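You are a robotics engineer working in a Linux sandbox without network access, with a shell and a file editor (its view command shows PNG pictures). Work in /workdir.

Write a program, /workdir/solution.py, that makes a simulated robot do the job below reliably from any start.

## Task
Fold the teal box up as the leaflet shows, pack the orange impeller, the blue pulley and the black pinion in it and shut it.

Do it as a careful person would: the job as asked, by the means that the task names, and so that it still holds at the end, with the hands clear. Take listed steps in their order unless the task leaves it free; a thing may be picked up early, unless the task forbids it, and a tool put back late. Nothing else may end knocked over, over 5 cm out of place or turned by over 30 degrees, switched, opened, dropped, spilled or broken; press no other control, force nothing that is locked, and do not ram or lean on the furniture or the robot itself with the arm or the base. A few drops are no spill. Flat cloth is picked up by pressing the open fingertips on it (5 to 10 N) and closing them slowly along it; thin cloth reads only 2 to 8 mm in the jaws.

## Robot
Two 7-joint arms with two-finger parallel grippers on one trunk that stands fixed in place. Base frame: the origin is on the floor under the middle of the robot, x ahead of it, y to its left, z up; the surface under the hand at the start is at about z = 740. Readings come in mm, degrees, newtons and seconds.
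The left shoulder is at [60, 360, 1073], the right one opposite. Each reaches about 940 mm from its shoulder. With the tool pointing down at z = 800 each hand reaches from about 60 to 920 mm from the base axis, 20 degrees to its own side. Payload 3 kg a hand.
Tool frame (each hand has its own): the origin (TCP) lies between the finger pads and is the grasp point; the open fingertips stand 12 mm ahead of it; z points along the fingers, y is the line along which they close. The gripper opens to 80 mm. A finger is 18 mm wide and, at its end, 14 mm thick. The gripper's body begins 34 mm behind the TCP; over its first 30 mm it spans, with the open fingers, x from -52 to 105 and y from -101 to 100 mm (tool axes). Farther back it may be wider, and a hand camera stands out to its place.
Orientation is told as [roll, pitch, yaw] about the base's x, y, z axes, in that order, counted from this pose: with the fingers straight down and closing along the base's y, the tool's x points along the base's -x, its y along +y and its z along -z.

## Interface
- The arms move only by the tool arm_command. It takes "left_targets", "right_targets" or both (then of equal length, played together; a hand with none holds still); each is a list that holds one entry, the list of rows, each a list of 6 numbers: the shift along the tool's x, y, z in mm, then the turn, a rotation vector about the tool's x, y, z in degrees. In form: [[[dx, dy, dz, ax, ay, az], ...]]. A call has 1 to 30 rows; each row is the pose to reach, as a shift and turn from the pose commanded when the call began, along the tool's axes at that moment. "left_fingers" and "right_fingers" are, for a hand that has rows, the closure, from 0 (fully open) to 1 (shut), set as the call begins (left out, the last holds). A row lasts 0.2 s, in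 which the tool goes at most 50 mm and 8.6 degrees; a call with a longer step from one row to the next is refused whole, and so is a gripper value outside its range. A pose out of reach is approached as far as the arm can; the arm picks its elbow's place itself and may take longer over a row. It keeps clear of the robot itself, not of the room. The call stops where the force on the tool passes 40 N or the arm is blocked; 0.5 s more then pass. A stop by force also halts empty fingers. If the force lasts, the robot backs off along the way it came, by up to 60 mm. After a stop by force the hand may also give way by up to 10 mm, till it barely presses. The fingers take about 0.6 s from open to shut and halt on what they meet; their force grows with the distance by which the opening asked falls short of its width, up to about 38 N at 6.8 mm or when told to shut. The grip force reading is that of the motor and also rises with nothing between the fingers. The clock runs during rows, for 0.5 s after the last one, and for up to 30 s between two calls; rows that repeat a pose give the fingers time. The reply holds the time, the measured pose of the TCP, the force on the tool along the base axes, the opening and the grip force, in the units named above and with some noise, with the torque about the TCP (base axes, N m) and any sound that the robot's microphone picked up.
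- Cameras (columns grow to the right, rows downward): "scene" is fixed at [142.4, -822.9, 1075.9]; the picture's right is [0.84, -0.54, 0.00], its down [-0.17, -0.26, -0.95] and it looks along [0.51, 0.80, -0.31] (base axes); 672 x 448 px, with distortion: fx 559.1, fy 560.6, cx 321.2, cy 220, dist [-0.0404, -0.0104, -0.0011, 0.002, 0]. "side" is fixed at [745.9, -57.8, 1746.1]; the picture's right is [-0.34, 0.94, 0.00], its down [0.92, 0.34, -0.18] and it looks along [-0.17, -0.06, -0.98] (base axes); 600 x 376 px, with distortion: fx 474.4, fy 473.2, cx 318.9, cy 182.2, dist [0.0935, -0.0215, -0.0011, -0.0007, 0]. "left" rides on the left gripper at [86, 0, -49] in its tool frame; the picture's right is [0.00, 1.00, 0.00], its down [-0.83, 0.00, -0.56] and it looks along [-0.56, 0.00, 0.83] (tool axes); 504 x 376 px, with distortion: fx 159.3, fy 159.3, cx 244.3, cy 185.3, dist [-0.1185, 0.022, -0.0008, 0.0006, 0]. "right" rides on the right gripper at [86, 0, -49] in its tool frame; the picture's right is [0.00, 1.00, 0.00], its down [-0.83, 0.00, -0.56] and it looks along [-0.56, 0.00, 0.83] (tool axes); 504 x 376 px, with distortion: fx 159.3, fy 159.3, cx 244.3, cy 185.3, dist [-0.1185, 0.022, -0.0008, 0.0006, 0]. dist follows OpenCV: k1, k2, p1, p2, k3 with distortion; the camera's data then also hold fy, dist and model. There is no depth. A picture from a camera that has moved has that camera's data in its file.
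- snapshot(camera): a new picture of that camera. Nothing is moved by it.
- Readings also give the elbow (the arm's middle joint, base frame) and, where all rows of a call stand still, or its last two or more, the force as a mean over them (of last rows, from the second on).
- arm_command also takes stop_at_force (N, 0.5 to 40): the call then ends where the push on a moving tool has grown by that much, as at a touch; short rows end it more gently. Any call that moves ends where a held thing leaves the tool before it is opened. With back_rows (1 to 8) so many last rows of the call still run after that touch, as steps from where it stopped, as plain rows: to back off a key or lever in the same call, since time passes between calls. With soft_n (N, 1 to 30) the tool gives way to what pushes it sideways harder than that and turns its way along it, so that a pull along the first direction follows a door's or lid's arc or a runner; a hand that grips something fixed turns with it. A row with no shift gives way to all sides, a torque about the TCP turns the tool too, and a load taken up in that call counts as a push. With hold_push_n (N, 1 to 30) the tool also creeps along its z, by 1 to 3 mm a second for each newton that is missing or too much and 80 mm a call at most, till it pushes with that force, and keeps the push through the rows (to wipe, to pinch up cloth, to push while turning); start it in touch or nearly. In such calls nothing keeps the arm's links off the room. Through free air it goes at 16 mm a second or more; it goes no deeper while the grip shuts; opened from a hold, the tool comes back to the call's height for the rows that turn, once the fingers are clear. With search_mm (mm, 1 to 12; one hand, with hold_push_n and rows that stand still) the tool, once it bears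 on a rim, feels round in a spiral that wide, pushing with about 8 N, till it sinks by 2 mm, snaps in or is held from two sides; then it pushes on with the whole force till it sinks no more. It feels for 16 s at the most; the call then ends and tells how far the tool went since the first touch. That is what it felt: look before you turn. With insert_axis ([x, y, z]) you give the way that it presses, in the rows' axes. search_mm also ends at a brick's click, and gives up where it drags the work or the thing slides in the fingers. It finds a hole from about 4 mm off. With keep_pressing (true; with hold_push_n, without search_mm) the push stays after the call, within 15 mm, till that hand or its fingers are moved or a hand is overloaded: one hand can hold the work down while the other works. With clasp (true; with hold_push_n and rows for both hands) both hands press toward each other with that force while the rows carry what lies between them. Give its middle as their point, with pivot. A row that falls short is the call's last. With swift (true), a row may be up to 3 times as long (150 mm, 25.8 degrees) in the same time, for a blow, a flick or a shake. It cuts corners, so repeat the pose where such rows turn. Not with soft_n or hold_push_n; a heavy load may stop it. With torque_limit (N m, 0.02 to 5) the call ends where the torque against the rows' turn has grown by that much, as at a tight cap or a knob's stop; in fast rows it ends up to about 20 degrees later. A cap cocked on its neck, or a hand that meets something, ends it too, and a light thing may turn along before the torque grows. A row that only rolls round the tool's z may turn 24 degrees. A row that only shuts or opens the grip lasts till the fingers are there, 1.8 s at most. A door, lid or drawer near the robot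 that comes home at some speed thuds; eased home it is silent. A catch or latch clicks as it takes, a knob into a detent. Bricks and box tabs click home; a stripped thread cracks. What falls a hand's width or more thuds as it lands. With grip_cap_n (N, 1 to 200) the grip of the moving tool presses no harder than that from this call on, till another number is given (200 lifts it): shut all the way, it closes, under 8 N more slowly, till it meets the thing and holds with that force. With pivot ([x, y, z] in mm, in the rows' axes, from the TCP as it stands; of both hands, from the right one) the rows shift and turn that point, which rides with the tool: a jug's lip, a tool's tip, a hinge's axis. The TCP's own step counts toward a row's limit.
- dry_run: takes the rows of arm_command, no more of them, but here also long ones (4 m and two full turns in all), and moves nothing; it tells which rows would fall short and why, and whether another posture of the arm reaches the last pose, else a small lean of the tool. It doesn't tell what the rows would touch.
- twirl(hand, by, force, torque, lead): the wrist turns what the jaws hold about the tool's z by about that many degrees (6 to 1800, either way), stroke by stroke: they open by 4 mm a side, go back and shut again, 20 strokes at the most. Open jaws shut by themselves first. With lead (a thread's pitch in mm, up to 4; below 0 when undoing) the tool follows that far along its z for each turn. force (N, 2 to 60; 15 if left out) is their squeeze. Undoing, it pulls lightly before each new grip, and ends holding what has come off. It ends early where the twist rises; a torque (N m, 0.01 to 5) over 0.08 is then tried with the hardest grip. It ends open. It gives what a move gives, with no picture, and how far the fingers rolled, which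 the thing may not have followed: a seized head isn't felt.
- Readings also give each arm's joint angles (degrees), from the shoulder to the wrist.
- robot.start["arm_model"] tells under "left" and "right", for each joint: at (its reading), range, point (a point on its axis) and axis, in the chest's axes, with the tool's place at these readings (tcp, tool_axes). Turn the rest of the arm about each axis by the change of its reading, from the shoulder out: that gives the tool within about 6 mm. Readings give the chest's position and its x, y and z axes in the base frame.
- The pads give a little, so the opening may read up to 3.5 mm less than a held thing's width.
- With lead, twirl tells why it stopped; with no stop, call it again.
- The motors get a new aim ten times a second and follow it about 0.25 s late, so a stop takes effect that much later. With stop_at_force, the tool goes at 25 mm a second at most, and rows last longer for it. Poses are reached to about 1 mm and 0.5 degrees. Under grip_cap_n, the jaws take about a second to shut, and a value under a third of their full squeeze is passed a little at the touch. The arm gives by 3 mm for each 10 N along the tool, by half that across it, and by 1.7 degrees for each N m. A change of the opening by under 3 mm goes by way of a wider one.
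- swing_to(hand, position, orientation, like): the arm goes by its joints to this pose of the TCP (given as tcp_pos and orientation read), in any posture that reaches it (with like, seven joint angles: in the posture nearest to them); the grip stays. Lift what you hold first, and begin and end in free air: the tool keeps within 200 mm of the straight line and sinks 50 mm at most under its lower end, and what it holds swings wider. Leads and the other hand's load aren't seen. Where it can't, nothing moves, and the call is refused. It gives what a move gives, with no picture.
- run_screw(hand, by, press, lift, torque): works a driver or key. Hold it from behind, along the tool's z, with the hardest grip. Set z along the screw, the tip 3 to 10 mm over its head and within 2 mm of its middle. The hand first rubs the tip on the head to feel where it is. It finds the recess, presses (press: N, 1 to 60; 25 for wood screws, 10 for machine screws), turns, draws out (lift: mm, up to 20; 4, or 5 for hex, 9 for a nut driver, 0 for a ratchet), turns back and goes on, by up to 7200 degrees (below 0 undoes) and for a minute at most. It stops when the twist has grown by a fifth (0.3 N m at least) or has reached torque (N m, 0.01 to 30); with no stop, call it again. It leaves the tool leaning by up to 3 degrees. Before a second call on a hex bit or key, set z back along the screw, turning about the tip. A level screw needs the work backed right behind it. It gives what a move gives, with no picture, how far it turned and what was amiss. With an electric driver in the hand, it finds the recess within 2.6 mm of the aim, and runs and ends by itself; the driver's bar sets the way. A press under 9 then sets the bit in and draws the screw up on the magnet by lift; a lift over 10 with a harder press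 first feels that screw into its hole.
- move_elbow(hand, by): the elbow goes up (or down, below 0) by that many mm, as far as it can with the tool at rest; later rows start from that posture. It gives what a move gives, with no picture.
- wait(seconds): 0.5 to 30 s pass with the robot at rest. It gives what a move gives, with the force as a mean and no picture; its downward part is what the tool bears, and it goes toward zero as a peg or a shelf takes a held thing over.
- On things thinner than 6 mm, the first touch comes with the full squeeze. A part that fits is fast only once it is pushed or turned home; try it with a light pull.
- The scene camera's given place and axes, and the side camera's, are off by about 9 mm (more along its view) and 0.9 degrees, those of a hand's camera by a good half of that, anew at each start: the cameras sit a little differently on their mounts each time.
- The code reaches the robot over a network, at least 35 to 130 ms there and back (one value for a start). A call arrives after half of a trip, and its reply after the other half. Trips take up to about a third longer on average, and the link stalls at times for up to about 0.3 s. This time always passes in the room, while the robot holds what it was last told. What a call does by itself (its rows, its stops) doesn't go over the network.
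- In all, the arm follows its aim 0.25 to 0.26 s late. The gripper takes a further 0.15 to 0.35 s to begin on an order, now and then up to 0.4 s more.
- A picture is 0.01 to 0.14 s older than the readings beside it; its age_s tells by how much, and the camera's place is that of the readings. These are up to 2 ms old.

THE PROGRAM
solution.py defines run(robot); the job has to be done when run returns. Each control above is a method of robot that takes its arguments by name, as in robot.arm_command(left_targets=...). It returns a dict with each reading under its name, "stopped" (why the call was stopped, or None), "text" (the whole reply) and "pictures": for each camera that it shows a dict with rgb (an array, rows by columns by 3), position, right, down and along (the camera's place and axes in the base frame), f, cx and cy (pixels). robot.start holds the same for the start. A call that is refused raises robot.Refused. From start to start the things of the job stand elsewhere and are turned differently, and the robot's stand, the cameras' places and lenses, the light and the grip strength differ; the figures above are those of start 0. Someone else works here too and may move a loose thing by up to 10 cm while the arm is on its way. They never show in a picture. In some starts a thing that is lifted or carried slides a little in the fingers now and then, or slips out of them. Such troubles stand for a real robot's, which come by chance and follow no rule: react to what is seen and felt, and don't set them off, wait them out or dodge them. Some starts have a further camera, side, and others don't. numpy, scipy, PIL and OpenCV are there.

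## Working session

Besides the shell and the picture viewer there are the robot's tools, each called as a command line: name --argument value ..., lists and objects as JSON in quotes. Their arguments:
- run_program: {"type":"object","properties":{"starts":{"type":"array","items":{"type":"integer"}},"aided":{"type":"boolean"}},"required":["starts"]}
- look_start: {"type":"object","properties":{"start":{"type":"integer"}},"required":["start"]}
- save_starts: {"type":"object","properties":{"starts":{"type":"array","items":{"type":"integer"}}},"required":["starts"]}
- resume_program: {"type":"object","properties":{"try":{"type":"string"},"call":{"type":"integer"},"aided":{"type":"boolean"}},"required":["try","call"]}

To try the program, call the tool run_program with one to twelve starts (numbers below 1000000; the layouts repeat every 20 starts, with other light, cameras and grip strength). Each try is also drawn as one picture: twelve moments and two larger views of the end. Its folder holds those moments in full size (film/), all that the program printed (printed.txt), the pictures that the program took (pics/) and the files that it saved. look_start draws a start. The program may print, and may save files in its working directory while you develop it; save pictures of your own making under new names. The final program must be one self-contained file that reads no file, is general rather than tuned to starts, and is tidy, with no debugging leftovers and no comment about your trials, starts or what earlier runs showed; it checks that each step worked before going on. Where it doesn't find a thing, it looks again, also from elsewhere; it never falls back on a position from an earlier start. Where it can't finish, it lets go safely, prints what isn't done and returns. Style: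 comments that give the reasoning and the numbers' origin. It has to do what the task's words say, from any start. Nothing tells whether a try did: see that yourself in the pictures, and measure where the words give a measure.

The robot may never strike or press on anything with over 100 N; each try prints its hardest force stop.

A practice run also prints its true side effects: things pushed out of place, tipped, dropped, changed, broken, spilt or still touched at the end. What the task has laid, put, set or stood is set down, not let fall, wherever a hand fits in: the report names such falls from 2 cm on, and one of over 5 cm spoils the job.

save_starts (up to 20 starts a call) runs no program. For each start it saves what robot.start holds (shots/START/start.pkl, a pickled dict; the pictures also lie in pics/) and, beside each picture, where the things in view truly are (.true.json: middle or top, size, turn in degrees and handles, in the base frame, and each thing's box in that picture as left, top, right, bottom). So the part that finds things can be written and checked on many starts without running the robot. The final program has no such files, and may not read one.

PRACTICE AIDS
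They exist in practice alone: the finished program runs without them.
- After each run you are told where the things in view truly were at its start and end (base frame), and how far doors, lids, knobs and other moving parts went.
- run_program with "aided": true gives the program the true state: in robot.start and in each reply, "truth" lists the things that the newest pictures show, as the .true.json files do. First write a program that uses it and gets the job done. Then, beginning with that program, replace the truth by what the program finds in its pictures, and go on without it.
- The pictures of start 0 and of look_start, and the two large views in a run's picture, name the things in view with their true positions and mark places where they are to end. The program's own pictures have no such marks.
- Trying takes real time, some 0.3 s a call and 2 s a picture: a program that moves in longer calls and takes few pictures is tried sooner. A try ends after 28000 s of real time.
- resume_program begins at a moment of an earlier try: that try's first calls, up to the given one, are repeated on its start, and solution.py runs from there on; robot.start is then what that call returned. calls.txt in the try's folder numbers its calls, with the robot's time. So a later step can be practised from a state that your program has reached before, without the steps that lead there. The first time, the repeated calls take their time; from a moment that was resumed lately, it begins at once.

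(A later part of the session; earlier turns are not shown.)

```bash
cd /workdir; cat src/c_arm.py src/d_work.py
```

```text
# ---------------------------------------------------------------- arms

DOWN = np.diag([-1.0, 1.0, -1.0])   # the tool's axes at orientation [0, 0, 0]
TIP = 12.4                          # fingertips ahead of the TCP
FINGER = 14.0                       # a fingertip's thickness
OUTWARD = {"left": -Y, "right": Y}  # each hand's own end of the box


def upright(camera, lean=0.0):
    """Fingers down, the hand's camera toward `camera`, and the hand leaning that way."""
    across = np.cross(-Z, camera)
    return turn(-across, lean) @ np.c_[camera, across, -Z]


def by_tips(R, point):
    """The pose that has the middle of the fingertips at a point."""
    return Pose(point - TIP * R[:, 2], R)


def by_edge(R, point, facing, gap=0.0):
    """The pose that has a fingertip's outer edge, the one that looks along `facing`, at a point."""
    x, y, _ = facing @ R
    # Across the closing line the tips are chamfered, and reach 8 mm.
    edge = vec(0, np.sign(y) * (gap / 2 + FINGER), TIP) if abs(y) > 0.7 else vec(8 * np.sign(x), 0, TIP)
    return Pose(point - R @ edge, R)


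class Arm:
    """An arm's kinematics, to choose where the elbow goes when the hands work close together."""

    def __init__(self, start, hand):
        model = start["arm_model"][hand]
        chest = Pose(start["chest position"], vec(*start["chest axes"]).T)
        self.sign = 1 if hand == "left" else -1
        self.zero, self.limits = vec(*model["at"]), vec(*model["range"]).T
        self.points, self.axes = chest @ model["point"], vec(*model["axis"]) @ chest.R.T
        self.tool = chest @ Pose(model["tcp"], vec(*model["tool_axes"]).T)

    def forward(self, joints):
        """The tool's pose, and a point on each joint's axis and its direction."""
        moved, points, axes = Pose(), [], []
        for point, axis, angle in zip(self.points, self.axes, joints - self.zero):
            points.append(moved @ point)
            axes.append(moved.R @ axis)
            moved = moved @ about(point, axis, angle)
        return moved @ self.tool, vec(*points), vec(*axes)

    def swivel(self, points):
        """How far the elbow is swung outward from its highest place."""
        line, elbow = points[4] - points[0], points[3] - points[0]
        line /= np.linalg.norm(line)
        up = Z - line * line[2]
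        return np.degrees(np.arctan2(self.sign * np.cross(up, line) @ elbow, up @ elbow))

    def inverse(self, pose, swivel):
        """Joint angles for a pose, by damped Newton steps from a bent arm; None if out of reach."""
        def error(joints):
            tool, points, _ = self.forward(joints)
            return np.r_[(pose.p - tool.p) / 5, np.degrees(cv2.Rodrigues(pose.R @ tool.R.T)[0][:, 0]),
                         swivel - self.swivel(points)]

        dx, dy, _ = pose.p - self.points[0]
        heading = np.degrees(np.arctan2(-self.sign * dy, dx))
        twist = np.degrees(np.arctan2(self.sign * pose.R[1, 0], -pose.R[0, 0]))
        joints = vec(heading - swivel, 35, 1.3 * swivel, 120, -1.3 * swivel, 25,
                     (heading - twist + 225) % 360 - 225)
        for _ in range(20):
            now = error(joints)
            if abs(now).max() < 0.2:
                return joints
            slope = vec(*((now - error(joints + 0.01 * d)) / 0.01 for d in np.eye(7))).T
            step = np.linalg.solve(slope.T @ slope + 1e-3 * np.eye(7), slope.T @ now)
            joints = np.clip(joints + step * min(1, 20 / abs(step).max()), *self.limits)
        return None

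    def hull(self, joints):
        """Balls (x, y, z, radius) that cover the shoulder, the arm's middle and the wrist."""
        tool, points, axes = self.forward(joints)
        shoulder, elbow, wrist = points[0], points[3], points[4]
        fore = axes[4] * np.sign(axes[4] @ (wrist - elbow))
        inner, along = -self.sign * axes[5], tool.R[:, 2]
        flange = tool.p - 210 * along
        parts = ([(shoulder - 300 * Z, shoulder, 70), (shoulder - 70 * axes[1], shoulder + 70 * axes[1], 62)],
                 [(shoulder, points[2], 60), (elbow - 55 * axes[3], elbow + 55 * axes[3], 60),
                  (wrist - 380 * fore, wrist - 200 * fore, 58)],
                 [(wrist - 190 * fore + 65 * inner, wrist + 88 * inner, 45), (wrist + 40 * inner, flange, 52),
                  (flange - 35 * along, flange + 70 * along, 48)])
        return [np.vstack([np.linspace([*a, r], [*b, r], 6) for a, b, r in part]) for part in parts]


def gap_between(a, b):
    return (np.linalg.norm(a[:, None, :3] - b[:, :3], axis=2) - a[:, None, 3] - b[:, 3]).min()


class Hands:
    """Moves in the base frame. Rows count from the commanded pose, so that is kept in `aim`."""

    def __init__(self, robot):
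        self.robot, self.reading = robot, robot.start
        self.arms = {hand: Arm(robot.start, hand) for hand in HANDS}
        self.gains = {hand: colour_gains(robot.start["pictures"][hand]) for hand in HANDS}
        self.aim = {hand: self.pose(hand) for hand in HANDS}
        self.clicks = 0

    def pose(self, hand):
        R = Rotation.from_euler("xyz", self.reading[f"{hand}_orientation"], degrees=True)
        return Pose(self.reading[f"{hand}_tcp_pos"], R.as_matrix() @ DOWN)

    def gap(self, hand):
        return self.reading[f"{hand}_finger_gap"]

    def view(self, hand):
        return View(hand, self.robot.snapshot(camera=hand)["pictures"][hand], self.gains[hand])

    def settle(self, hand):
        """In free air the hand is where it was told to be, so the reading renews the aim."""
        self.aim[hand] = self.pose(hand)

    def rows(self, hand, poses, step):
        """Straight lines through the poses, in rows of at most `step` mm and 8 degrees."""
        rows = [self.aim[hand]]
        for pose in poses:
            last = rows[-1]
            swing = cv2.Rodrigues(last.R.T @ pose.R)[0][:, 0]
            length = max(np.linalg.norm(pose.p - last.p) / step, np.degrees(np.linalg.norm(swing)) / 8)
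            rows += [Pose(last.p + t * (pose.p - last.p), last.R @ cv2.Rodrigues(t * swing)[0])
                     for t in np.linspace(0, 1, int(length) + 2)[1:]]
        return rows[1:]

    def move(self, paths, gap=None, step=35, **options):
        """Play {hand: poses}. True if a touch that was asked for ended it; other stops are faults."""
        paths = {hand: self.rows(hand, poses, step) for hand, poses in paths.items()}
        count = max(map(len, paths.values()))
        paths = {hand: rows + rows[-1:] * (count - len(rows)) for hand, rows in paths.items()}
        done = 0
        while done < count:
            order = dict(options)
            for hand, rows in paths.items():
                relative = [self.aim[hand].inverse() @ row for row in rows[done:done + 30]]
                order[f"{hand}_targets"] = [[[*row.p, *np.degrees(cv2.Rodrigues(row.R)[0][:, 0])]
                                             for row in relative]]
                if gap is not None:
                    order[f"{hand}_fingers"] = 1 - gap / 80
            self.reading = self.robot.arm_command(**order)
            self.clicks += str(self.reading.get("heard")).count("click")
            stop, short = self.reading["stopped"], "out of reach" in self.reading["text"]
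            for hand, rows in paths.items():
                adrift = stop or short or "hold_push_n" in options
                self.aim[hand] = self.pose(hand) if adrift else rows[done:done + 30][-1]
            if short:
                raise Fault("a pose is out of reach")
            if stop and "left the tool" in stop:
                # Card that springs out of the fingers counts as that too; callers read the gap.
                done += max(1, int(stop.split("row ")[1].split()[0]) - 1)
            elif stop and "was asked" in stop:
                return True
            elif stop:
                raise Fault(stop)
            else:
                done += 30
        return False

    def best_elbows(self, pairs):
        """The room between the arms, and the elbow swivels that give it, for (left, right) poses."""
        hulls = {}
        for (i, hand), swivel in product(enumerate(HANDS), (0, 15, 30, 45)):
            joints = [self.arms[hand].inverse(pair[i], swivel) for pair in pairs]
            if all(q is not None for q in joints):
                hulls[hand, swivel] = [self.arms[hand].hull(q) for q in joints]
        best = (-np.inf, 0, 0)
        for left, right in product((0, 15, 30, 45), repeat=2):
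            if ("left", left) in hulls and ("right", right) in hulls:
                # The robot lets a wrist come no nearer to its own shoulder than 70 mm in this hull.
                room = min(min(gap_between(np.vstack(a), np.vstack(b)), gap_between(a[0], a[2]) - 60,
                               gap_between(b[0], b[2]) - 60)
                           for a, b in zip(hulls["left", left], hulls["right", right]))
                best = max(best, (min(room, 60) - 0.05 * (left + right), left, right))
        return best

    def set_elbow(self, hand, swivel):
        """Swing the elbow while the tool stays; later rows keep that posture."""
        arm, pose = self.arms[hand], self.pose(hand)
        if abs(arm.swivel(arm.forward(vec(*self.reading[f"{hand}_joint angles"]))[1]) - swivel) < 8:
            return
        joints = arm.inverse(pose, swivel)
        if joints is not None:
            try:
                self.reading = self.robot.swing_to(hand=hand, position=list(pose.p), like=list(joints),
                                                   orientation=self.reading[f"{hand}_orientation"])
            except self.robot.Refused:
                return
            self.settle(hand)



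# ---------------------------------------------------------------- working on the box

PARK = {"left": Pose((0, -200, 170), upright(-Y)), "right": Pose((0, 260, 170), upright(Y))}


class Bench:
    """Looks and moves in the box's frame."""

    def __init__(self, robot):
        self.hands = Hands(robot)
        self.state = dict.fromkeys([*PANELS, *MOUNTS, *PLACE], 0.0)

    def look(self, **expected):
        """Fit the box's place, and the creases named, starting from their expected angles."""
        expected = {name.replace("_", " "): angle for name, angle in expected.items()}
        views = [self.hands.view(hand) for hand in HANDS]
        guess, free = {**self.state, **expected}, {**PLACE, **dict.fromkeys(expected, 15.0)}
        state, agreeing = min((fit(views, first, free) for first in (guess, search(views, guess, free))),
                              key=lambda found: sum(view.mismatch(found[0]) for view in views))
        if agreeing < 30:
            raise Fault("the box doesn't look as it should")
        moved = np.linalg.norm(box_pose(state).p - box_pose(self.state).p)
        self.state, self.views = state, views
        return moved

    def aim(self, hand):
        return box_pose(self.state).inverse() @ self.hands.aim[hand]

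    def move(self, hand, *poses, **options):
        box = box_pose(self.state)
        return self.hands.move({hand: [box @ pose for pose in poses]}, **options)

    def grip(self, hand, gap, **options):
        """Set the opening; the jaws need up to 0.75 s to begin and 0.6 s to get there."""
        self.move(hand, *[self.aim(hand)] * 6, gap=gap, **options)
        return self.hands.gap(hand)

    def push(self, hand, way, force, *poses):
        """Push one way with a steady force, at rest or through the poses, and keep on pushing."""
        self.move(hand, *(poses or [self.aim(hand)] * 9), hold_push_n=force, keep_pressing=True,
                  insert_axis=list(way @ self.aim(hand).R))

    def leave(self, hand, shift):
        """Step off a contact into free air."""
        self.hands.settle(hand)
        self.move(hand, *[self.aim(hand) + shift] * 2)
        self.hands.settle(hand)

    def let_go(self, hand, gap):
        self.grip(hand, gap)
        self.leave(hand, 60 * Z)

    def hover(self, hand, pose, gap=None, height=90):
        """Go over a pose, with the fingertips well above the 54 mm walls."""
        now = self.aim(hand)
        self.move(hand, now.at_height(max(height, now.p[2])), pose.at_height(height), gap=gap)
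        self.hands.settle(hand)

    def lower(self, hand, pose):
        """Go straight down to a pose that should be free, feeling for what may be in the way."""
        self.move(hand, pose.at_height(self.aim(hand).p[2]))
        if self.move(hand, pose, step=5, stop_at_force=7):
            raise Fault(f"something is in the {hand} hand's way")

    def hold_down(self, hand, pose, force):
        """Press the fingertips on the card, which they touch at this pose."""
        self.lower(hand, pose + 9 * Z)
        if not self.move(hand, pose + -5 * Z, step=3, stop_at_force=3):
            raise Fault("the card isn't under the fingers")
        self.push(hand, -Z, force)

    def pinch(self, hand, pose, thickness):
        """Shut the fingers on a standing wall."""
        self.move(hand, *[pose] * 6, gap=0)
        if not thickness - 2.5 < self.hands.gap(hand) < thickness + 4:
            raise Fault("the wall isn't between the fingers")

    def square_frame(self):
        """Like the box's frame, but square to the robot and where both arms have room."""
        return on_table(np.clip(self.state["x"], 460, 540), self.state["y"], 180)

    def park(self, *hands):
        """Lift each hand to its own end, from where its camera sees the whole box."""
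        top = rims(self.state, [Z])[0][:, 2].max()
        paths = {}
        for hand in hands:
            now, goal = self.hands.aim[hand], self.square_frame() @ PARK[hand]
            paths[hand] = [now.at_height(max(now.p[2], top + 45, TABLE + 90)),
                           goal.at_height(max(goal.p[2], top + 45))]
        self.hands.move(paths)
        for hand in hands:
            self.hands.settle(hand)

    def stance(self, *plans):
        """Of several plans {hand: poses}, take the roomiest, and set the elbows for it."""
        box = box_pose(self.state)
        rated = [self.hands.best_elbows([(box @ left, box @ right)
                                         for left, right in product(plan["left"], plan["right"])])
                 for plan in plans]
        room, *swivels = max(rated)
        if room == -np.inf:
            raise Fault("the box lies out of the hands' reach")
        for hand, swivel in zip(HANDS, swivels):
            self.hands.set_elbow(hand, swivel)
        return rated.index(max(rated))

    def check_unmoved(self):
        if self.look() > 15:
            raise Fault("the box has been moved")


class Crease:
    """How one flat panel is folded over: one hand holds the blank down, the other's shut fingers
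    lift the panel's edge at a spot along the crease."""

    def __init__(self, name, over, holder, hold, spot, peel, fold=None):
        self.name, self.over, self.holder, self.hold = name, over, holder, hold
        self.lifter = HANDS[holder == "left"]
        panel = PANELS[name]
        self.out, self.length, self.hinge = panel.out, panel.length, panel.hinge + spot
        # Tilted by 2 degrees, the fingertip meets the table with its leading edge only.
        self.peel = turn(panel.axis, 2) @ peel
        self.fold = self.peel if fold is None else turn(panel.axis, 2) @ fold

    def beside(self, z):
        """The finger 6 mm off the flat panel's edge."""
        point = self.hinge * (1, 1, 0) + self.out * (self.length + 6) + z * Z
        return by_edge(self.peel, point, -self.out)

    def behind(self, angle, lead=0.0, depth=9.0):
        """The finger behind the panel, its tip `depth` below the edge, and `lead` further in."""
        radius, drop = (self.length, depth) if angle <= 90 else (self.length - depth, 0)
        point = (self.hinge + self.out * (radius * cos(angle) + CARD / 2 * sin(angle) - lead)
                 + Z * (radius * sin(angle) - CARD / 2 * cos(angle) - drop))
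        return by_edge(self.fold, point, -self.out)

    def plan(self):
        return {self.holder: [self.hold], self.lifter: [self.beside(0), self.behind(self.over)]}


def side_pose(side, point, R):
    """A pose by a side wall held at 88 degrees; point is (outward, Y, up from the crease)."""
    panel = PANELS[f"{side} side"]
    return Pose(panel.hinge, turn(panel.axis, -2)) @ Pose(point * (panel.out + Y + Z), R)


def lid_pose(wall, lid, reach, tilt, wing=45.0, clear=0.0, aside=0.0, roll=None):
    """The right hand, 76 mm open, behind the lid, for these angles of back wall and lid.

    One fingertip is on the lid's back, `reach` from its crease (`clear` off it), the other on the
    far wing, 36 mm from its crease (`aside` off it); the hand is rolled to touch both. The fingers
    lean back from the upright by `tilt`. Under a lid that is still low, they bear its front edge.
    """
    along, back = vec(0, cos(wall + lid), sin(wall + lid)), vec(0, sin(wall + lid), -cos(wall + lid))
    if roll is None:
        roll = np.degrees(np.arcsin((36 * sin(wing) + CARD / 2 * (1 - cos(wing)) + clear) / 76))
    closing, behind = -cos(roll) * X - sin(roll) * back, -sin(roll) * X + cos(roll) * back
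    slope = wall + lid - 90 + tilt
    z, x = -cos(slope) * along - sin(slope) * behind, -sin(slope) * along + cos(slope) * behind
    crease = PANELS["back wall"].hinge + PANELS["back wall"].length * vec(0, cos(wall), sin(wall))
    foot = (crease + (CARD / 2 + clear) * back
            - X * (77.1 + 36 * cos(wing) + CARD / 2 * sin(wing) + aside - 76 * cos(roll)))
    tip = foot + reach * along if slope >= 0 else foot + 163 * along + (163 - reach) * z
    return by_tips(np.c_[x, np.cross(z, x), z], tip + 38 * closing + np.interp(slope, (0, 60), (8, 5)) * x)


def clear_height(pose, points, gap):
    """The least height of the TCP at which the upright hand, with a part in it, clears the points."""
    x, y, _ = ((points - pose.p) @ pose.R).T
    underside = np.select([np.hypot(x, y) < 34, (abs(x) < 16) & (abs(y) < gap / 2 + 28),
                           (-58 < x) & (x < 111) & (abs(y) < 107)], [-GRASP, -TIP, 34], np.inf)
    return (points[:, 2] - underside).max() + 5
```

```bash
cd /workdir; sed -n 1,270p src/e_job.py
```

```text
# ---------------------------------------------------------------- the job

GRASP = 20.0  # TCP over a part's foot: in the box the gripper's body then just clears the walls
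SHOULDER = vec(60, 360, TABLE)
# The fingers of each part clear the walls and the parts before it; all clear the wings and flap.
SLOTS = {"impeller": Pose((-33, 15, CARD + GRASP), upright(X)),
         "pinion": Pose((33, 15, CARD + GRASP), upright(X)),
         "pulley": Pose((0, -38, CARD + GRASP), upright(-Y))}
# For the tray and for the lid: `room` must be free table, for the card and the grippers' bodies
# (the side toward the robot may overhang); no part may stand in `fingers`.
EDGES = [*BLANK, (-185, 185, -135, 135)]
TRAY = {"room": [(-250, 70, -150, 170), (-135, 70, -225, 350)], "fingers": [*EDGES, (-10, 30, -280, 0)]}
LID = {"room": [(-235, 70, -100, 310), (-110, 70, 300, 480)],
       "fingers": [(-105, 105, -110, 150), (-45, 45, -235, 0), (-185, 185, 145, 300), (-75, 75, 300, 410)]}


class Job(Bench):
    def __init__(self, robot):
        super().__init__(robot)
        self.parts, self.packed = {}, set()
        self.free = self.taken = None

    # ------------------------------------------------------------ finding things

    def survey(self):
        """Find the blank, the cameras' errors, the parts and the free table."""
        views = [self.hands.view(hand) for hand in HANDS]
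        state = find_blank(views, self.state)
        if state is None:
            self.hands.move({"left": [Pose((520, 60, TABLE + 330), DOWN)],
                             "right": [Pose((520, -330, TABLE + 330), DOWN)]})
            raise Fault("the blank isn't in sight")
        self.state = state
        # Two looks, a quarter turn apart, tell a camera's shift from the blank's.
        close = []
        for left, right in ((Pose((0, -170, 220), upright(-Y)), Pose((0, 230, 220), upright(Y))),
                            (Pose((0, -130, 130), upright(X)), Pose((0, 250, 130), upright(X)))):
            frame = self.square_frame()
            self.hands.move({"left": [frame @ left] * 2, "right": [frame @ right] * 2})
            close += [self.hands.view(hand) for hand in HANDS]
        state, agreeing = fit(close, state, {**PLACE, **MOUNTS})
        if agreeing < 0.7 * sum(len(view.edges(state, 12)[0]) for view in close) or agreeing < 300:
            raise Fault("the pictures of the blank don't agree")
        self.state = state
        for name in PARTS:
            self.parts[name] = self.seek(name, views + close, box_pose(state) @ (-150 * Y), 400)
        self.free, self.taken = map_table(views + close, state, self.parts.values())
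        self.park(*HANDS)

    def seek(self, name, views, near, within):
        """A part's place; if these views don't show it, the left hand looks from higher up."""
        place = find_part(views, self.state, name, near, within)
        for shift in ((0, 0), (-70, 90), (70, 90), (0, -90)):
            if place is not None:
                return place
            now, x, y = self.hands.aim["left"], *(near[:2] + shift)
            self.hands.move({"left": [now.at_height(max(now.p[2], TABLE + 200)),
                                      Pose((np.clip(x, 440, 600), y, TABLE + 250), DOWN)]})
            place = find_part([self.hands.view("left")], self.state, name, near, max(within, 300))
        if place is None:
            raise Fault(f"the {name} isn't in sight")
        return place

    def best_place(self, stage):
        """Where the box should lie for a stage. The arms have most room round (520, -50)."""
        shape = cover(on_table(*GRID[100, 150, :2], 180), stage["room"])[:201, :301]
        blocked = 1 - overlap(self.free, shape)
        cost = 20000 * blocked + abs(GRID[..., 0] - 520) + abs(GRID[..., 1] + 50)
        return on_table(*GRID[best_cell(-cost)][:2], 180)

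    # ------------------------------------------------------------ making room

    def swept(self, goal):
        """The cells that the blank and the fingers at its edges cross on its way to a goal."""
        now = vec(self.state["x"], self.state["y"], self.state["yaw"] % 360)
        zone = EDGES if self.state["front wall"] < 45 else LID["fingers"]
        return np.any([cover(on_table(*place), zone) for place in np.linspace(now, (*goal.p[:2], 180), 9)],
                      axis=0)

    def make_room(self, stage):
        """Look, set aside the parts that are in a stage's way, and draw the box to its place."""
        self.park(*HANDS)
        self.look()
        goal = self.best_place(stage)
        needed = self.swept(goal) | cover(goal, stage["fingers"])
        for name in sorted(set(PARTS) - self.packed):
            seen = find_part(self.views, self.state, name, self.parts[name], 150)
            self.parts[name] = self.parts[name] if seen is None else seen
        for name in sorted(set(PARTS) - self.packed, key=lambda part: -self.parts[part][1]):
            if (needed & (distance_to(self.parts[name]) < 32)).any():
                self.set_aside(name, needed | cover(self.best_place(LID), LID["fingers"]))
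        if self.state["near side"] > 45:
            self.draw_to(goal)

    def spare_spot(self, name, needed):
        """The nearest free spot that the left hand reaches well, with room for its fingers."""
        slack = np.min([distance_from(needed) - 32, distance_from(~self.free) - 30,
                        distance_from(self.taken) - 62, distance_to(SHOULDER) - 340,
                        850 - GRID[..., 0], GRID[..., 1] - self.state["y"] + 90,
                        *(distance_to(self.parts[other]) - 64 for other in PARTS if other != name)], axis=0)
        cell = best_cell(30 * np.minimum(slack, 12) - distance_to(self.parts[name]))
        if slack[cell] < 0:
            raise Fault(f"there is no room to set the {name} aside")
        return GRID[cell]

    def set_aside(self, name, needed):
        grasp = self.pick(name)
        spot = self.spare_spot(name, needed)
        self.carry(name, self.grasp_at(name, spot, PARTS[name] + 14, grasp.R))
        self.parts[name] = spot
        self.park("left")

    def draw_to(self, goal):
        """Slide the box by a standing wall: the front if it is made, else the near side."""
        for _ in range(3):
            off = goal.inverse() @ box_pose(self.state)
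            if np.linalg.norm(off.p) < 15 and abs(off.R[1, 0]) < sin(4):
                return
            if self.state["front wall"] > 45:
                hand, grasp, thickness = "left", Pose((0, -83.2, 38), upright(X)), 3 * CARD
            else:
                hand = "right" if self.state["yaw"] % 360 > 165 else "left"
                grasp = side_pose("near", 50 * OUTWARD[hand] + 36 * Z, upright(OUTWARD[hand]))
                thickness = CARD
            self.hover(hand, grasp, gap=56)
            self.look()
            self.lower(hand, grasp)
            self.pinch(hand, grasp, thickness)
            self.look()
            # Lifted by 1 mm, the card slides lightly; it is turned slowly for its length.
            held, start = self.aim(hand), vec(self.state["x"], self.state["y"], self.state["yaw"] % 360)
            way = [on_table(*place) @ held + Z for place in np.linspace(start, (*goal.p[:2], 180), 16)]
            self.hands.move({hand: [*way, goal @ held]}, step=15)
            self.state.update(x=goal.p[0], y=goal.p[1], yaw=180.0)
            self.let_go(hand, 56)
            self.park(hand)
            self.look()
        raise Fault("the box doesn't follow the hand")

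    # ------------------------------------------------------------ handling parts

    def obstacles(self, but):
        """Points on what stands up: the box's panels and the other parts."""
        points = [rim.mean(axis=0) + share * (rim - rim.mean(axis=0))
                  for rim in np.split(rims(self.state, [Z])[0], RIM_ENDS) for share in (1, 0.6, 0.2)]
        points += [GRID[distance_to(place) < 27] + 27 * Z for name, place in self.parts.items() if name != but]
        points = np.vstack(points)
        return points[points[:, 2] > TABLE + 6]

    def grasp_at(self, name, place, gap, like):
        """The parts are round, so the hand is turned to where it meets least."""
        points, tall = self.obstacles(name), GRID[self.taken]
        on_card = cover(box_pose(self.state), BLANK)[tuple(cells(place)[::-1])]
        place = place + (GRASP + CARD * (on_card and self.state["front wall"] < 45)) * Z

        def cost(pose):
            x, y, _ = ((tall - pose.p) @ pose.R).T
            under_body = ((abs(x) < 42) & (abs(y) < 112)) | ((-64 < x) & (x < 115) & (abs(y) < 45))
            return (max(0, clear_height(pose, points, gap) - place[2]) + under_body.sum()
                    - 0.1 * np.trace(like.T @ pose.R))

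        return min((Pose(place, turn(Z, yaw) @ DOWN) for yaw in range(-90, 91, 15)), key=cost)

    def pick(self, name):
        """Grasp a part, after a look from right above it has shown it where it was thought."""
        for _ in range(4):
            grasp = self.grasp_at(name, self.parts[name], 80, DOWN)
            now = self.hands.aim["left"]
            self.hands.move({"left": [now.at_height(max(now.p[2], TABLE + 90)), *[grasp + 65 * Z] * 2]}, gap=80)
            self.hands.settle("left")
            thought = self.parts[name]
            self.parts[name] = self.seek(name, [self.hands.view("left")], thought, 150)
            shift = self.parts[name] - thought
            if np.linalg.norm(shift) < 8 and self.hands.aim["left"].p[2] < TABLE + 100:
                self.lower("left", box_pose(self.state).inverse() @ (grasp + shift))
                self.grip("left", 0)
                self.check_held(name)
                return grasp + shift
        raise Fault(f"the {name} doesn't stay in its place")

    def check_held(self, name):
        # The pads sink between teeth and vanes, so the opening may read well under the diameter.
        if not PARTS[name] - 10 < self.hands.gap("left") < PARTS[name] + 3:
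            raise Fault(f"the {name} isn't in the hand")

    def carry(self, name, goal):
        """Carry the part no higher than the way asks, and set it down."""
        way, points = self.hands.rows("left", [goal], 15), self.obstacles(name)
        way = [self.hands.aim["left"], *way]
        need = maximum_filter1d([max(TABLE + GRASP + 12, clear_height(pose, points, PARTS[name]))
                                 for pose in way], 3)
        # It rises once and sinks once.
        heights = np.minimum(np.maximum.accumulate(need), np.maximum.accumulate(need[::-1])[::-1])
        self.hands.move({"left": [way[0].at_height(heights[0])] * 2})
        self.check_held(name)
        self.hands.move({"left": [pose.at_height(z) for pose, z in zip(way, heights)]}, step=20)
        self.parts[name] = goal.at_height(TABLE).p
        self.check_held(name)
        self.hands.move({"left": [goal + -2 * Z]}, step=3, stop_at_force=3)
        if self.hands.pose("left").p[2] > goal.p[2] + 12:
            raise Fault(f"something is under the {name}")
        self.let_go("left", PARTS[name] + 10)

    # ------------------------------------------------------------ folding

    def fold_panel(self, least, *creases):
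        """Fold a panel well past its mark: card springs back to about half of its deepest fold."""
        crease = creases[self.stance(*(crease.plan() for crease in creases))]
        name, hand, out = crease.name, crease.lifter, crease.out
        self.hover(crease.holder, crease.hold, gap=76)
        self.hover(hand, crease.beside(0), gap=0)
        self.check_unmoved()
        self.hold_down(crease.holder, crease.hold, 24)
        self.check_unmoved()
        if self.state[name] < 8:
            # No finger gets under flat card. Its back, pushed on the cut edge, lifts that by
            # friction till it slips at about 40 degrees; the edge then stays up far enough.
            self.lower(hand, crease.beside(6))
            self.move(hand, crease.beside(-1), step=2, stop_at_force=2)
            if not self.move(hand, self.aim(hand) + 0.5 * Z, self.aim(hand) + (0.5 * Z - 11 * out),
                             step=1.5, stop_at_force=4):
                raise Fault(f"the finger has missed the {name}'s edge")
            self.push(hand, -out, 13)
            bite = self.aim(hand)
            self.push(hand, -out, 13, *(bite + crease.length * (out * (cos(angle) - 1) + Z * sin(angle))
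                                        for angle in np.linspace(6.5, 52, 8)))
            self.leave(hand, 30 * out)
            self.look(**{name: 17})
            if self.state[name] < 8:
                raise Fault(f"the {name} didn't come up")
        first = self.state[name]
        depth = min(9, crease.length * sin(first) - CARD / 2)
        self.hover(hand, crease.behind(first, -12, depth), height=75)
        self.lower(hand, crease.behind(first, -12, depth))
        # The finger leads the arc at first, so that the edge doesn't slip over its tip.
        arc = [crease.behind(angle, np.interp(angle, (40, 90), (4.5, 0)), depth)
               for angle in (first, first, *np.arange(first, crease.over, 8), *[crease.over] * 4)]
        self.move(hand, *arc, step=8)
        self.move(hand, *(crease.behind(angle, 0, depth) for angle in np.arange(crease.over, 75, -10)),
                  crease.behind(75, -10, depth))
        self.state[name] = crease.over / 2
        self.park(hand)
        self.leave(crease.holder, 70 * Z)
        self.park(crease.holder)
        self.look(**{name: crease.over / 2})
        if self.state[name] < least:
            raise Fault(f"the {name} doesn't stand")

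    def fold_side(self, side):
        self.make_room(TRAY)
        # The holder leans back, so that the near side passes under its camera.
        self.fold_panel(65, *(Crease(f"{side} side", 160, holder,
                                     by_tips(upright(X, -7), vec(15 if side == "near" else 25, 0, CARD)
                                             + 70 * OUTWARD[holder]),
                                     -68 * OUTWARD[holder], upright(-OUTWARD[holder])) for holder in HANDS))
        # Folded so far, the side has bent its ears back against the flat walls.
        self.look(**{f"{side} front ear": -22, f"{side} back ear": -22})

    def hold_side(self, hand, side, worker_poses, gap):
        """Pinch a side near the hand's own end, while the other hand waits over its first pose."""
        worker = HANDS[hand == "left"]
        grasp = side_pose(side, (55 if hand == "left" else 62) * OUTWARD[hand] + 36 * Z,
                          upright(OUTWARD[hand], 18))
        self.stance({hand: [grasp], worker: worker_poses})
        outward = 5 * PANELS[f"{side} side"].out
        self.hover(hand, grasp + outward, gap=50)
        self.hover(worker, worker_poses[0], gap=gap)
        self.check_unmoved()
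```

```bash
cd /workdir; sed -n 270,520p src/e_job.py; cat dev/hooks.py dev/b.sh dev/build.sh dev/log.sh dev/vb.sh
```

```text
        self.check_unmoved()
        self.lower(hand, grasp + outward)
        self.pinch(hand, grasp, CARD)
        self.state[f"{side} side"] = 88.0
        self.check_unmoved()

    def fold_ear(self, side, end):
        """One finger sweeps the ear round its crease, till it lies along the side's inside."""
        self.make_room(TRAY)
        holder, hand = HANDS if end == "back" else HANDS[::-1]
        name, rest, R = f"{side} {end} ear", self.state[f"{side} side"], upright(OUTWARD[hand], 17)

        def pose(outward, beyond):
            """The inner finger, from the ear's crease; the TCP of the 34 mm open hand is 24 further."""
            return side_pose(side, (outward + 24) * X + (83.2 + beyond) * OUTWARD[hand] + 23 * Z - TIP * R[:, 2], R)

        way = [pose(42, 34), pose(-5, 38), pose(-25, 30), pose(-33, 12), pose(-33, -34), pose(-31.5, -34)]
        self.hold_side(holder, side, [way[0], way[-1]], 34)
        self.lower(hand, way[0])
        self.move(hand, *way[1:], step=12)
        # A back ear is squeezed flat and then rests square. A front ear is left springy, so that
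        # it leans on the front wall and leaves room for the inner wall.
        if end == "back" and not 5 < self.grip(hand, 0) < 12:
            raise Fault(f"the {name} isn't between the fingers")
        self.move(hand, *[way[-1]] * 4, pose(-33, 24), gap=34, step=15)
        self.park(hand)
        self.let_go(holder, 40)
        self.park(holder)
        self.look(**{name: 93 if end == "back" else 77, f"{side} side": rest})
        if self.state[name] < 55:
            raise Fault(f"the {name} doesn't stay in")

    def fold_front(self):
        """Raise the front, roll its inner wall over the ears, and press the tabs home."""
        self.make_room(TRAY)

        def finger(y, z):
            """The left hand, 37 mm open, by its inner finger's back; the other ends outside the wall."""
            return by_edge(upright(X), vec(10, y, z), Y, 37)

        def astride(y, z):
            return by_tips(upright(X), vec(10, y, z))

        self.hold_side("right", "near", [finger(-204, 2), finger(-42, 20)], 37)
        # With the blank tipped up, the finger gets a hold low on the edge, which then stays on it.
        held = self.aim("right")
        self.move("right", held + 18 * Z, step=6)
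        self.lower("left", finger(-204, 2))
        self.push("left", Y, 6)
        self.move("right", *[held] * 6, step=6)
        self.push("right", -Z, 14)
        self.hands.settle("left")
        self.move("left", *(finger(-86.5 - 101 * cos(angle), 101 * sin(angle) - np.interp(angle, (6, 69), (8.5, 10.5)))
                            for angle in range(10, 91, 8)), step=15)
        self.look(front_wall=78, wall_top=21, inner_wall=9)
        if self.state["front wall"] < 50:
            raise Fault("the front didn't come up")
        self.move("left", *(finger(-86.5 + 40 * sin(angle), 55 + 38 * cos(angle)) for angle in range(15, 91, 15)),
                  finger(-42, 55), step=10)
        for _ in range(3):
            # The inner wall may have pushed an ear ahead of it; rocking it lets the ear slip back.
            self.move("left", *[finger(-42, 52), finger(-42, 52), finger(-42, 66), finger(-42, 66)] * 6, step=5)
            if not self.move("left", finger(-42, 20), step=4, stop_at_force=15):
                break
            self.move("left", finger(-42, 66), step=7)
        else:
            raise Fault("the inner wall doesn't go down")
        self.state.update({"front wall": 90.0, "wall top": 80.0, "inner wall": 99.0, "near side": 89.0,
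                           "far side": 89.0, "near front ear": 90.0, "far front ear": 90.0})
        # The walls are squeezed together, and then the gripper's body presses the wall's top down
        # between lightly shut fingers, till both tabs click.
        self.hands.clicks = 0
        for _ in range(3):
            self.move("left", *[astride(-76.2, 14)] * 4, *[astride(-76.2, 7)] * 2, gap=24, step=4)
            self.move("left", *[astride(-83.2, 7)] * 6, gap=0, step=2)
            self.grip("left", 0, grip_cap_n=6)
            self.move("left", astride(-83.2, -3), step=2, stop_at_force=25)
            self.grip("left", 24, grip_cap_n=200)
            if self.hands.clicks >= 2:
                break
        self.let_go("left", 30)
        self.park("left")
        self.let_go("right", 40)
        self.park("right")
        self.look(front_wall=90)
        if self.hands.clicks < 2 or self.state["front wall"] < 80:
            raise Fault("the tabs aren't home")

    def fold_lid_panel(self, name):
        """The lid has no catch: it is the far wing and the flap that hold it, by rubbing on the
        walls. So they are left springy; the near wing, which no finger will guide, is set square."""
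        self.make_room(LID)
        on_lid = by_tips(upright(-Y, 10), vec(0, 175, CARD))
        least, crease = {
            "near wing": (85, Crease(name, 178, "right", by_tips(upright(Y, 15), vec(0, 299, CARD)),
                                     203 * Y, upright(-Y))),
            "far wing": (35, Crease(name, 92, "left", on_lid, 266 * Y, upright(Y), upright(Y, 10))),
            "flap": (70, Crease(name, 152, "left", on_lid, 0 * Y, upright(X), upright(Y, 10))),
        }[name]
        self.fold_panel(least, crease)

    def raise_lid(self):
        """Swing the back wall and the lid up by the near wing; they stay a finger's room off the table."""
        self.make_room(LID)
        hold = by_tips(upright(-Y, 45), vec(0, -79, 53))
        grasp = Pose((75.5, 250, 33), turn(Y, -3) @ upright(Y, 20))

        def swung(angle):
            return about(PANELS["back wall"].hinge, X, angle) @ grasp

        self.stance({"left": [hold], "right": [grasp, swung(66)]})
        self.hover("left", hold, gap=80)
        self.hover("right", grasp, gap=30)
        self.check_unmoved()
        self.hold_down("left", hold, 22)
        self.check_unmoved()
        self.lower("right", grasp)
        self.pinch("right", grasp, CARD)
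        self.move("right", *map(swung, (*range(6, 67, 6), *range(60, 19, -5))), step=25)
        self.grip("right", 30)
        self.leave("right", -60 * swung(20).R[:, 2])
        self.state["back wall"] = 16.0
        self.leave("left", 30 * Z)
        self.park(*HANDS)
        self.look(back_wall=16, lid=0)
        if self.state["back wall"] < 10:
            raise Fault("the lid doesn't stay up")

    # ------------------------------------------------------------ packing and shutting

    def in_box(self, place):
        return abs((box_pose(self.state).inverse() @ place)[:2]).max() < 50

    def pack(self, name):
        self.park(*HANDS)
        self.look()
        self.hands.set_elbow("left", 15)
        self.pick(name)
        self.carry(name, box_pose(self.state) @ SLOTS[name])
        self.move("left", *[Pose((-60, 0, 130), upright(X))] * 2)
        self.parts[name] = self.seek(name, [self.hands.view("left")], self.parts[name], 150)
        if not self.in_box(self.parts[name]):
            raise Fault(f"the {name} isn't in the box")
        self.packed.add(name)

    def shut(self):
        self.park(*HANDS)
        self.look(back_wall=self.state["back wall"], lid=self.state["lid"])
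        hold = by_tips(upright(-Y, 50), vec(0, -79, 53))
        wall, lid = self.state["back wall"], self.state["lid"]
        first = lid_pose(wall, lid, 147, 35, aside=10)
        self.stance({"left": [hold], "right": [first, lid_pose(90, 24, 128, 35), lid_pose(90, 58, 128, 18, 92),
                                               lid_pose(90, 79, 95, 15, 92, aside=20, roll=0)]})
        self.hover("left", hold, gap=80)
        self.check_unmoved()
        self.hold_down("left", hold, 26)
        self.check_unmoved()
        self.move("right", (first + 45 * Y).at_height(self.aim("right").p[2]), first + 45 * Y, first + 4 * Y, gap=76)
        self.move("right", *(lid_pose(angle, lid, 147, 35, aside=10) for angle in np.linspace(wall, 90, 8)),
                  *(lid_pose(90, angle, reach, 35, aside=10) for angle, reach in ((10, 140), (18, 132), (24, 128))),
                  step=25)
        # The outer finger folds the far wing in along its arc, and holds it so till it is inside.
        self.move("right", *(lid_pose(90, 24, 128, 35, wing, clear)
                             for wing, clear in ((45, 0), (55, 4), (65, 6), (75, 6), (85, 6), (92, 6), (92, 6))), step=4)
        self.move("right", *(lid_pose(90, angle, 128, 47 - angle / 2, 92, np.interp(angle, (24, 35), (6, 1)))
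                             for angle in (30, 35, 40, 45, 52, 58, 58)), step=6)

        def press(angle, reach):
            return lid_pose(90, angle, reach, 15, 92, aside=20, roll=0)

        self.move("right", lid_pose(90, 58, 128, 18, 92, aside=12), press(60, 115), step=10)
        self.state.update({"back wall": 90.0, "lid": 60.0, "far wing": 90.0})
        self.leave("left", 8 * Z)

        def tuck(y, z):
            return by_tips(upright(-Y, 45), vec(0, y, z))

        self.move("left", tuck(-110, 68), gap=0)
        self.move("right", press(66, 105), press(71, 95), press(71, 95), step=10)
        self.state["lid"] = 71.0
        self.look(lid=71)
        self.move("left", *[tuck(-78, 68)] * 3, step=5)
        self.move("right", press(76, 95), press(79, 95), press(79, 95), step=10)
        self.move("left", tuck(-130, 72))
        self.move("right", press(85, 100), press(91, 105), press(91, 105), step=5)
        self.state.update({"lid": 90.0, "flap": 90.0})
        self.leave("right", 60 * Z)
        self.park(*HANDS)
        self.look(back_wall=90, lid=90)
        if self.state["back wall"] + self.state["lid"] < 176:
            raise Fault("the lid doesn't stay shut")

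    # ------------------------------------------------------------ when a step fails

    def withdraw(self):
        """Set down what is held, open, and back away along the fingers."""
        for hand in HANDS:
            self.hands.settle(hand)
            pose = self.hands.aim[hand]
            if self.hands.gap(hand) > 30 and self.hands.reading[f"{hand}_grasp_force"] > 10:
                self.hands.move({hand: [pose.at_height(TABLE + GRASP)]}, step=3, stop_at_force=3)
            self.grip(hand, min(80, self.hands.gap(hand) + 20), grip_cap_n=200)
            if pose.p[2] < TABLE + 150:
                self.leave(hand, -60 * self.aim(hand).R[:, 2])

    def recover(self):
        """Take stock from the ends: any crease may have changed, and the box may lie elsewhere."""
        if self.free is not None:
            self.park(*HANDS)
            self.look(**{name: self.state[name] for name, panel in PANELS.items() if panel.parent})

    def steps(self):
        return [
            ("find the blank and the parts", self.survey),
            *((f"fold the {side} side", partial(self.fold_side, side)) for side in ("near", "far")),
            *((f"fold the {side} {end} ear", partial(self.fold_ear, side, end))
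              for end in ("back", "front") for side in ("near", "far")),
            ("fold the front", self.fold_front),
            *((f"fold the {name}", partial(self.fold_lid_panel, name)) for name in ("near wing", "far wing", "flap")),
            ("raise the lid", self.raise_lid),
            *((f"pack the {name}", partial(self.pack, name)) for name in SLOTS),
            ("shut the lid", self.shut),
        ]

    def attempt(self, words, step):
        for retry in range(4):
            try:
                if retry:
                    self.recover()
                step()
                return True
            except (Fault, self.hands.robot.Refused) as fault:
                print(f"Trying to {words}: {fault}")
                with suppress(Fault, self.hands.robot.Refused):
                    self.withdraw()
        return False


def run(robot):
    job = Job(robot)
    steps = job.steps()
    while steps and job.attempt(*steps[0]):
        steps.pop(0)
    print("Not done: " + ", ".join(words for words, _ in steps) if steps else "The box is packed and shut.")

# ======== DEV HOOKS (never in the final program) ========
import pickle as _pk, time as _tm
_L=open('log.txt','w'); _N=[0]; _T={}
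_V=open('verbose.txt','w')
def _v(*a): _V.write(' '.join(map(str,a))+'\n'); _V.flush()
def _log(*a): _L.write(' '.join(map(str,a))+'\n'); _L.flush(); _v(*a)
_print=print
def print(*a): _print(*a); _log('!!',f'[{_N[0]}]',*a)
class _Robot:
    def __init__(s,r): s._r=r; s.start=r.start; s.Refused=r.Refused
    def __getattr__(s,n):
        def f(**k):
            _N[0]+=1; r=getattr(s._r,n)(**k)
            for t in r.get('truth') or []: _T[t['name']]=dict(t,at=_N[0])
            if r.get('stopped') and 'was asked' not in r['stopped']: _log('  STOP',_N[0],r['stopped'][:110])
            for l in r.get('text','').split('\n'):
                if 'reach' in l or 'leant' in l or 'short' in l: _log('  ::',_N[0],l[:170])
            if r.get('heard'): _log('  heard',_N[0],r['heard'])
            if n=='arm_command':
                J=_J[0]; B=box_pose(J.state); h='left' if 'left_targets' in k else 'right'
                _v('    ',_N[0],h[0],len(k[h+'_targets'][0]),''.join(q[0].upper() for q in k if not q.startswith(HANDS)),(B.inverse()@r[h+'_tcp_pos']).round(1),'F',(B.R.T@r[h+'_wrist_force']).round().astype(int),'g',r[h+'_finger_gap'],'touch' if r['stopped'] else '',_ang(_N[0]))
            return r
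        return f
def _tn(n): return 'teal box '+n.replace('near','right').replace('far','left').replace('t wing','t lid wing').replace('flap','lid flap').replace('rright','rear')
def _ab(n): return ''.join(w[0] for w in n.split()) if ' ' in n else n
def _ang(since): return ' '.join(f"{_ab(n)}={_T[_tn(n)]['now']:.0f}" for n in PANELS if _tn(n) in _T and _T[_tn(n)]['at']>=since and abs(_T[_tn(n)]['now']-_A.get(n,0))>1.5 and not _A.update({n:_T[_tn(n)]['now']}))
_A={}; _J=[None]
_fit=fit; _last=[0]
_look=Bench.look
def _lk(s,**e):
    try: m=_look(s,**e)
    except Fault: _log('  look failed',_N[0]); raise
    st=s.state; b=_T.get('teal box'); t=''
    if b and b['at']>=_N[0]-1: d=box_pose(st).inverse()@vec(*b['centre']); t=f"err {d[0]:.0f},{d[1]:.0f},{(st['yaw']-b['yaw']+180)%360-180:.0f}"
    bad=t and (abs(d[:2]).max()>1.8 or abs((st['yaw']-b['yaw']+180)%360-180)>1.2)
    e=[n.replace('_',' ') for n in e]; n_=sum(len(v.edges(st,2)[0]) for v in s.views)
    (_log if e or bad or m>3 else _v)('  look',_N[0],f"{st['x']:.0f},{st['y']:.0f},{st['yaw']:.0f} mv{m:.0f}",t,'n',n_,' '.join(f"{_ab(n)}~{st[n]:.0f}" for n in e),'|',_ang(_N[0]-1))
    _S.append((_N[0],dict(st),dict(_T))); _pk.dump(_S,open('looks.pkl','wb'))
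    return m
_S=[]; Bench.look=_lk
_be=Hands.best_elbows
def _b(s,p):
    r=_be(s,p)
    (_log if r[0]<20 else _v)('  room %.0f %d %d'%r)
    return r
Hands.best_elbows=_b
_sa=Job.set_aside
def _s(s,n,z): _log('  aside',n,s.parts[n].round()); _sa(s,n,z); _log('   to',s.parts[n].round())
Job.set_aside=_s
def run(robot):
    R=_Robot(robot); first=0
    if RESUME:
        first,_N[0],d,hd=_pk.load(open(RESUME,'rb')); job=Job.__new__(Job); job.__dict__.update(d); job.hands=Hands.__new__(Hands); job.hands.__dict__.update(hd); job.hands.robot=R; job.hands.reading=robot.start
        job.hands.arms={h:Arm(job.hands.start0,h) for h in HANDS}; job.hands.aim={h:Pose(*job.hands.aim[h]) for h in HANDS}
    else: job=Job(R); job.hands.start0={k:robot.start[k] for k in ('arm_model','chest position','chest axes')}
    _J[0]=job; steps=job.steps()
    for i in range(first,min(len(steps),LAST+1)):
        hd={k:v for k,v in job.hands.__dict__.items() if k not in ('robot','reading','arms')}; hd['aim']={h:(p.p,p.R) for h,p in hd['aim'].items()}
        _pk.dump((i,_N[0],{k:v for k,v in job.__dict__.items() if k not in ('hands','views')},hd),open(f'step{i}.pkl','wb'))
        _log(f"#{i} {steps[i][0]} call {_N[0]} t={job.hands.reading['clock']:.0f}")
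        if not job.attempt(*steps[i]): _print('FAILED',steps[i][0]); break
    else: _print('ALL STEPS DONE')
    _log('end',_N[0],job.hands.reading['clock'])
#!/bin/bash
# dev/b.sh VERB LAST TRIES [RESUME pkl]
cd /workdir; bash dev/build.sh dev/hooks.py; sed -i "s/for retry in range(4):/for retry in range(${3:-4}):/" solution.py
echo "VERB=${1:-0}; LAST=${2:-99}; RESUME='${4:+/workdir/runs/$4}'" >> solution.py; python -c "import solution"
#!/bin/bash
cd /workdir; cat src/a_geo.py src/b_see.py src/c_arm.py src/d_work.py src/e_job.py "$@" > solution.py
#!/bin/bash
n=$(ls /workdir/runs | tail -1 | cut -d_ -f1); for d in /workdir/runs/${n}_${1:+start}${1:-*}; do echo "== $d"; cat $d/log.txt | sed 's/  */ /g; s/\. / /g; s/\.]/]/g; s/\[ /[/g' | cut -c1-220; grep -A12 Traceback $d/printed.txt | cut -c1-200; done
#!/bin/bash
# dev/vb.sh start from to [run]
n=${4:-$(ls /workdir/runs | tail -1 | cut -d_ -f1)}; awk -v a=$2 -v b=$3 '{for(i=1;i<=2;i++) if($i ~ /^[0-9]+$/){c=$i+0;break}} c>=a&&c<=b' /workdir/runs/${n}_start$1/verbose.txt | sed 's/  */ /g; s/\. / /g; s/\.]/]/g; s/\[ /[/g' | cut -c1-200
```

```bash
cd /workdir; bash dev/log.sh 2; ls runs | tail -5; nproc; free -g
```

```text
== /workdir/runs/056_start2
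#0 find the blank and the parts call 0 t=0
#1 fold the near side call 9 t=12
 aside impeller [478 163 740]
 to [412 188 740]
 aside pinion [601 137 740]
 to [620 168 740]
 look 54 588,-121,169 mv7 err 1,1,-0 n 95 ns~14 | 
 look 64 588,-120,169 mv1 err 1,2,-0 n 317 ns~77 | 
 look 66 587,-120,169 mv0 err 1,2,-0 n 341 nfe~-18 nbe~-18 | 
#2 fold the far side call 66 t=111
 look 69 587,-120,169 mv0 err 1,2,-0 n 344 | 
 look 72 588,-119,169 mv0 err 1,3,-0 n 298 | 
 look 104 491,-52,182 mv2 err 2,-0,-0 n 83 fs~15 | 
 look 114 491,-50,182 mv2 err 1,2,-0 n 353 fs~76 | 
 look 116 491,-50,182 mv0 err 1,2,-0 n 366 ffe~-9 fbe~-9 | 
#3 fold the near back ear call 116 t=188
 look 119 491,-50,182 mv0 err 1,2,-0 n 365 | 
 look 140 493,-50,181 mv2 err 1,1,0 n 283 nbe~93 ns~78 | 
#4 fold the far back ear call 140 t=225
 look 165 495,-49,181 mv2 err 1,2,0 n 284 fbe~93 fs~77 | 
#5 fold the near front ear call 165 t=264
 look 168 495,-49,181 mv0 err 1,2,0 n 283 | 
 look 189 497,-50,181 mv1 err 1,2,0 n 290 nfe~125 ns~79 | 
#6 fold the far front ear call 189 t=298
 look 192 497,-50,181 mv0 err 1,2,0 n 288 | 
 look 213 498,-49,181 mv2 err 1,2,-0 n 301 ffe~114 fs~78 | 
#7 fold the front call 213 t=332
 look 236 498,-51,181 mv2 err 1,1,-0 n 229 fw~77 wt~4 iw~8 | 
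 heard 244 click, click
 look 253 498,-49,181 mv2 err 1,2,-0 n 288 fw~94 | 
#8 fold the near wing call 253 t=409
 look 256 498,-49,181 mv0 err 1,2,-0 n 282 | 
 look 261 498,-49,181 mv0 err 1,2,-0 n 320 | 
 look 267 498,-48,181 mv1 err 1,3,-0 n 195 | 
 look 276 510,-49,179 mv12 err 1,3,0 n 120 nw~17 | 
 look 286 508,-50,179 mv3 err 2,2,0 n 375 nw~93 | 
#9 fold the far wing call 286 t=464
 look 289 507,-50,179 mv1 err 1,2,0 n 382 | 
 look 293 507,-50,179 mv0 err 1,2,0 n 305 | 
 look 299 508,-51,179 mv2 err 1,2,0 n 184 | 
 look 308 509,-52,179 mv1 err 1,2,-0 n 98 fw~23 | 
 look 318 509,-51,179 mv1 err 1,2,-0 n 367 fw~44 | 
#10 fold the flap call 318 t=516
 look 321 509,-51,179 mv0 err 1,2,-0 n 368 | 
 look 332 511,-53,179 mv2 err 2,2,-0 n 188 | 
 look 341 511,-54,179 mv1 err 2,1,-0 n 117 flap~25 | 
 look 351 510,-52,179 mv2 err 1,2,-0 n 352 flap~438 | 
#11 raise the lid call 351 t=571
 look 354 510,-51,179 mv1 err 1,3,-0 n 367 | 
 look 376 511,-53,179 mv3 err 1,1,0 n 324 bw~16 lid~-2 | 
#12 pack the impeller call 376 t=610
#13 pack the pinion call 391 t=635
#14 pack the pulley call 406 t=660
#15 shut the lid call 421 t=692
 look 424 511,-53,179 mv0 err 1,1,0 n 296 bw~16 lid~-2 | 
 look 434 511,-53,179 mv0 err 1,2,0 n 220 | 
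 look 444 511,-54,179 mv1 err 0,2,0 n 127 lid~73 | 
 look 452 512,-47,180 mv7 err 1,1,-0 n 365 bw~92 lid~87 | 
end 452 741.4
054_start2
055_start2
056_start0
056_start15
056_start2
2
               total        used        free      shared  buff/cache   available
Mem:               3           0           3           0           0           3
Swap:              0           0           0
```

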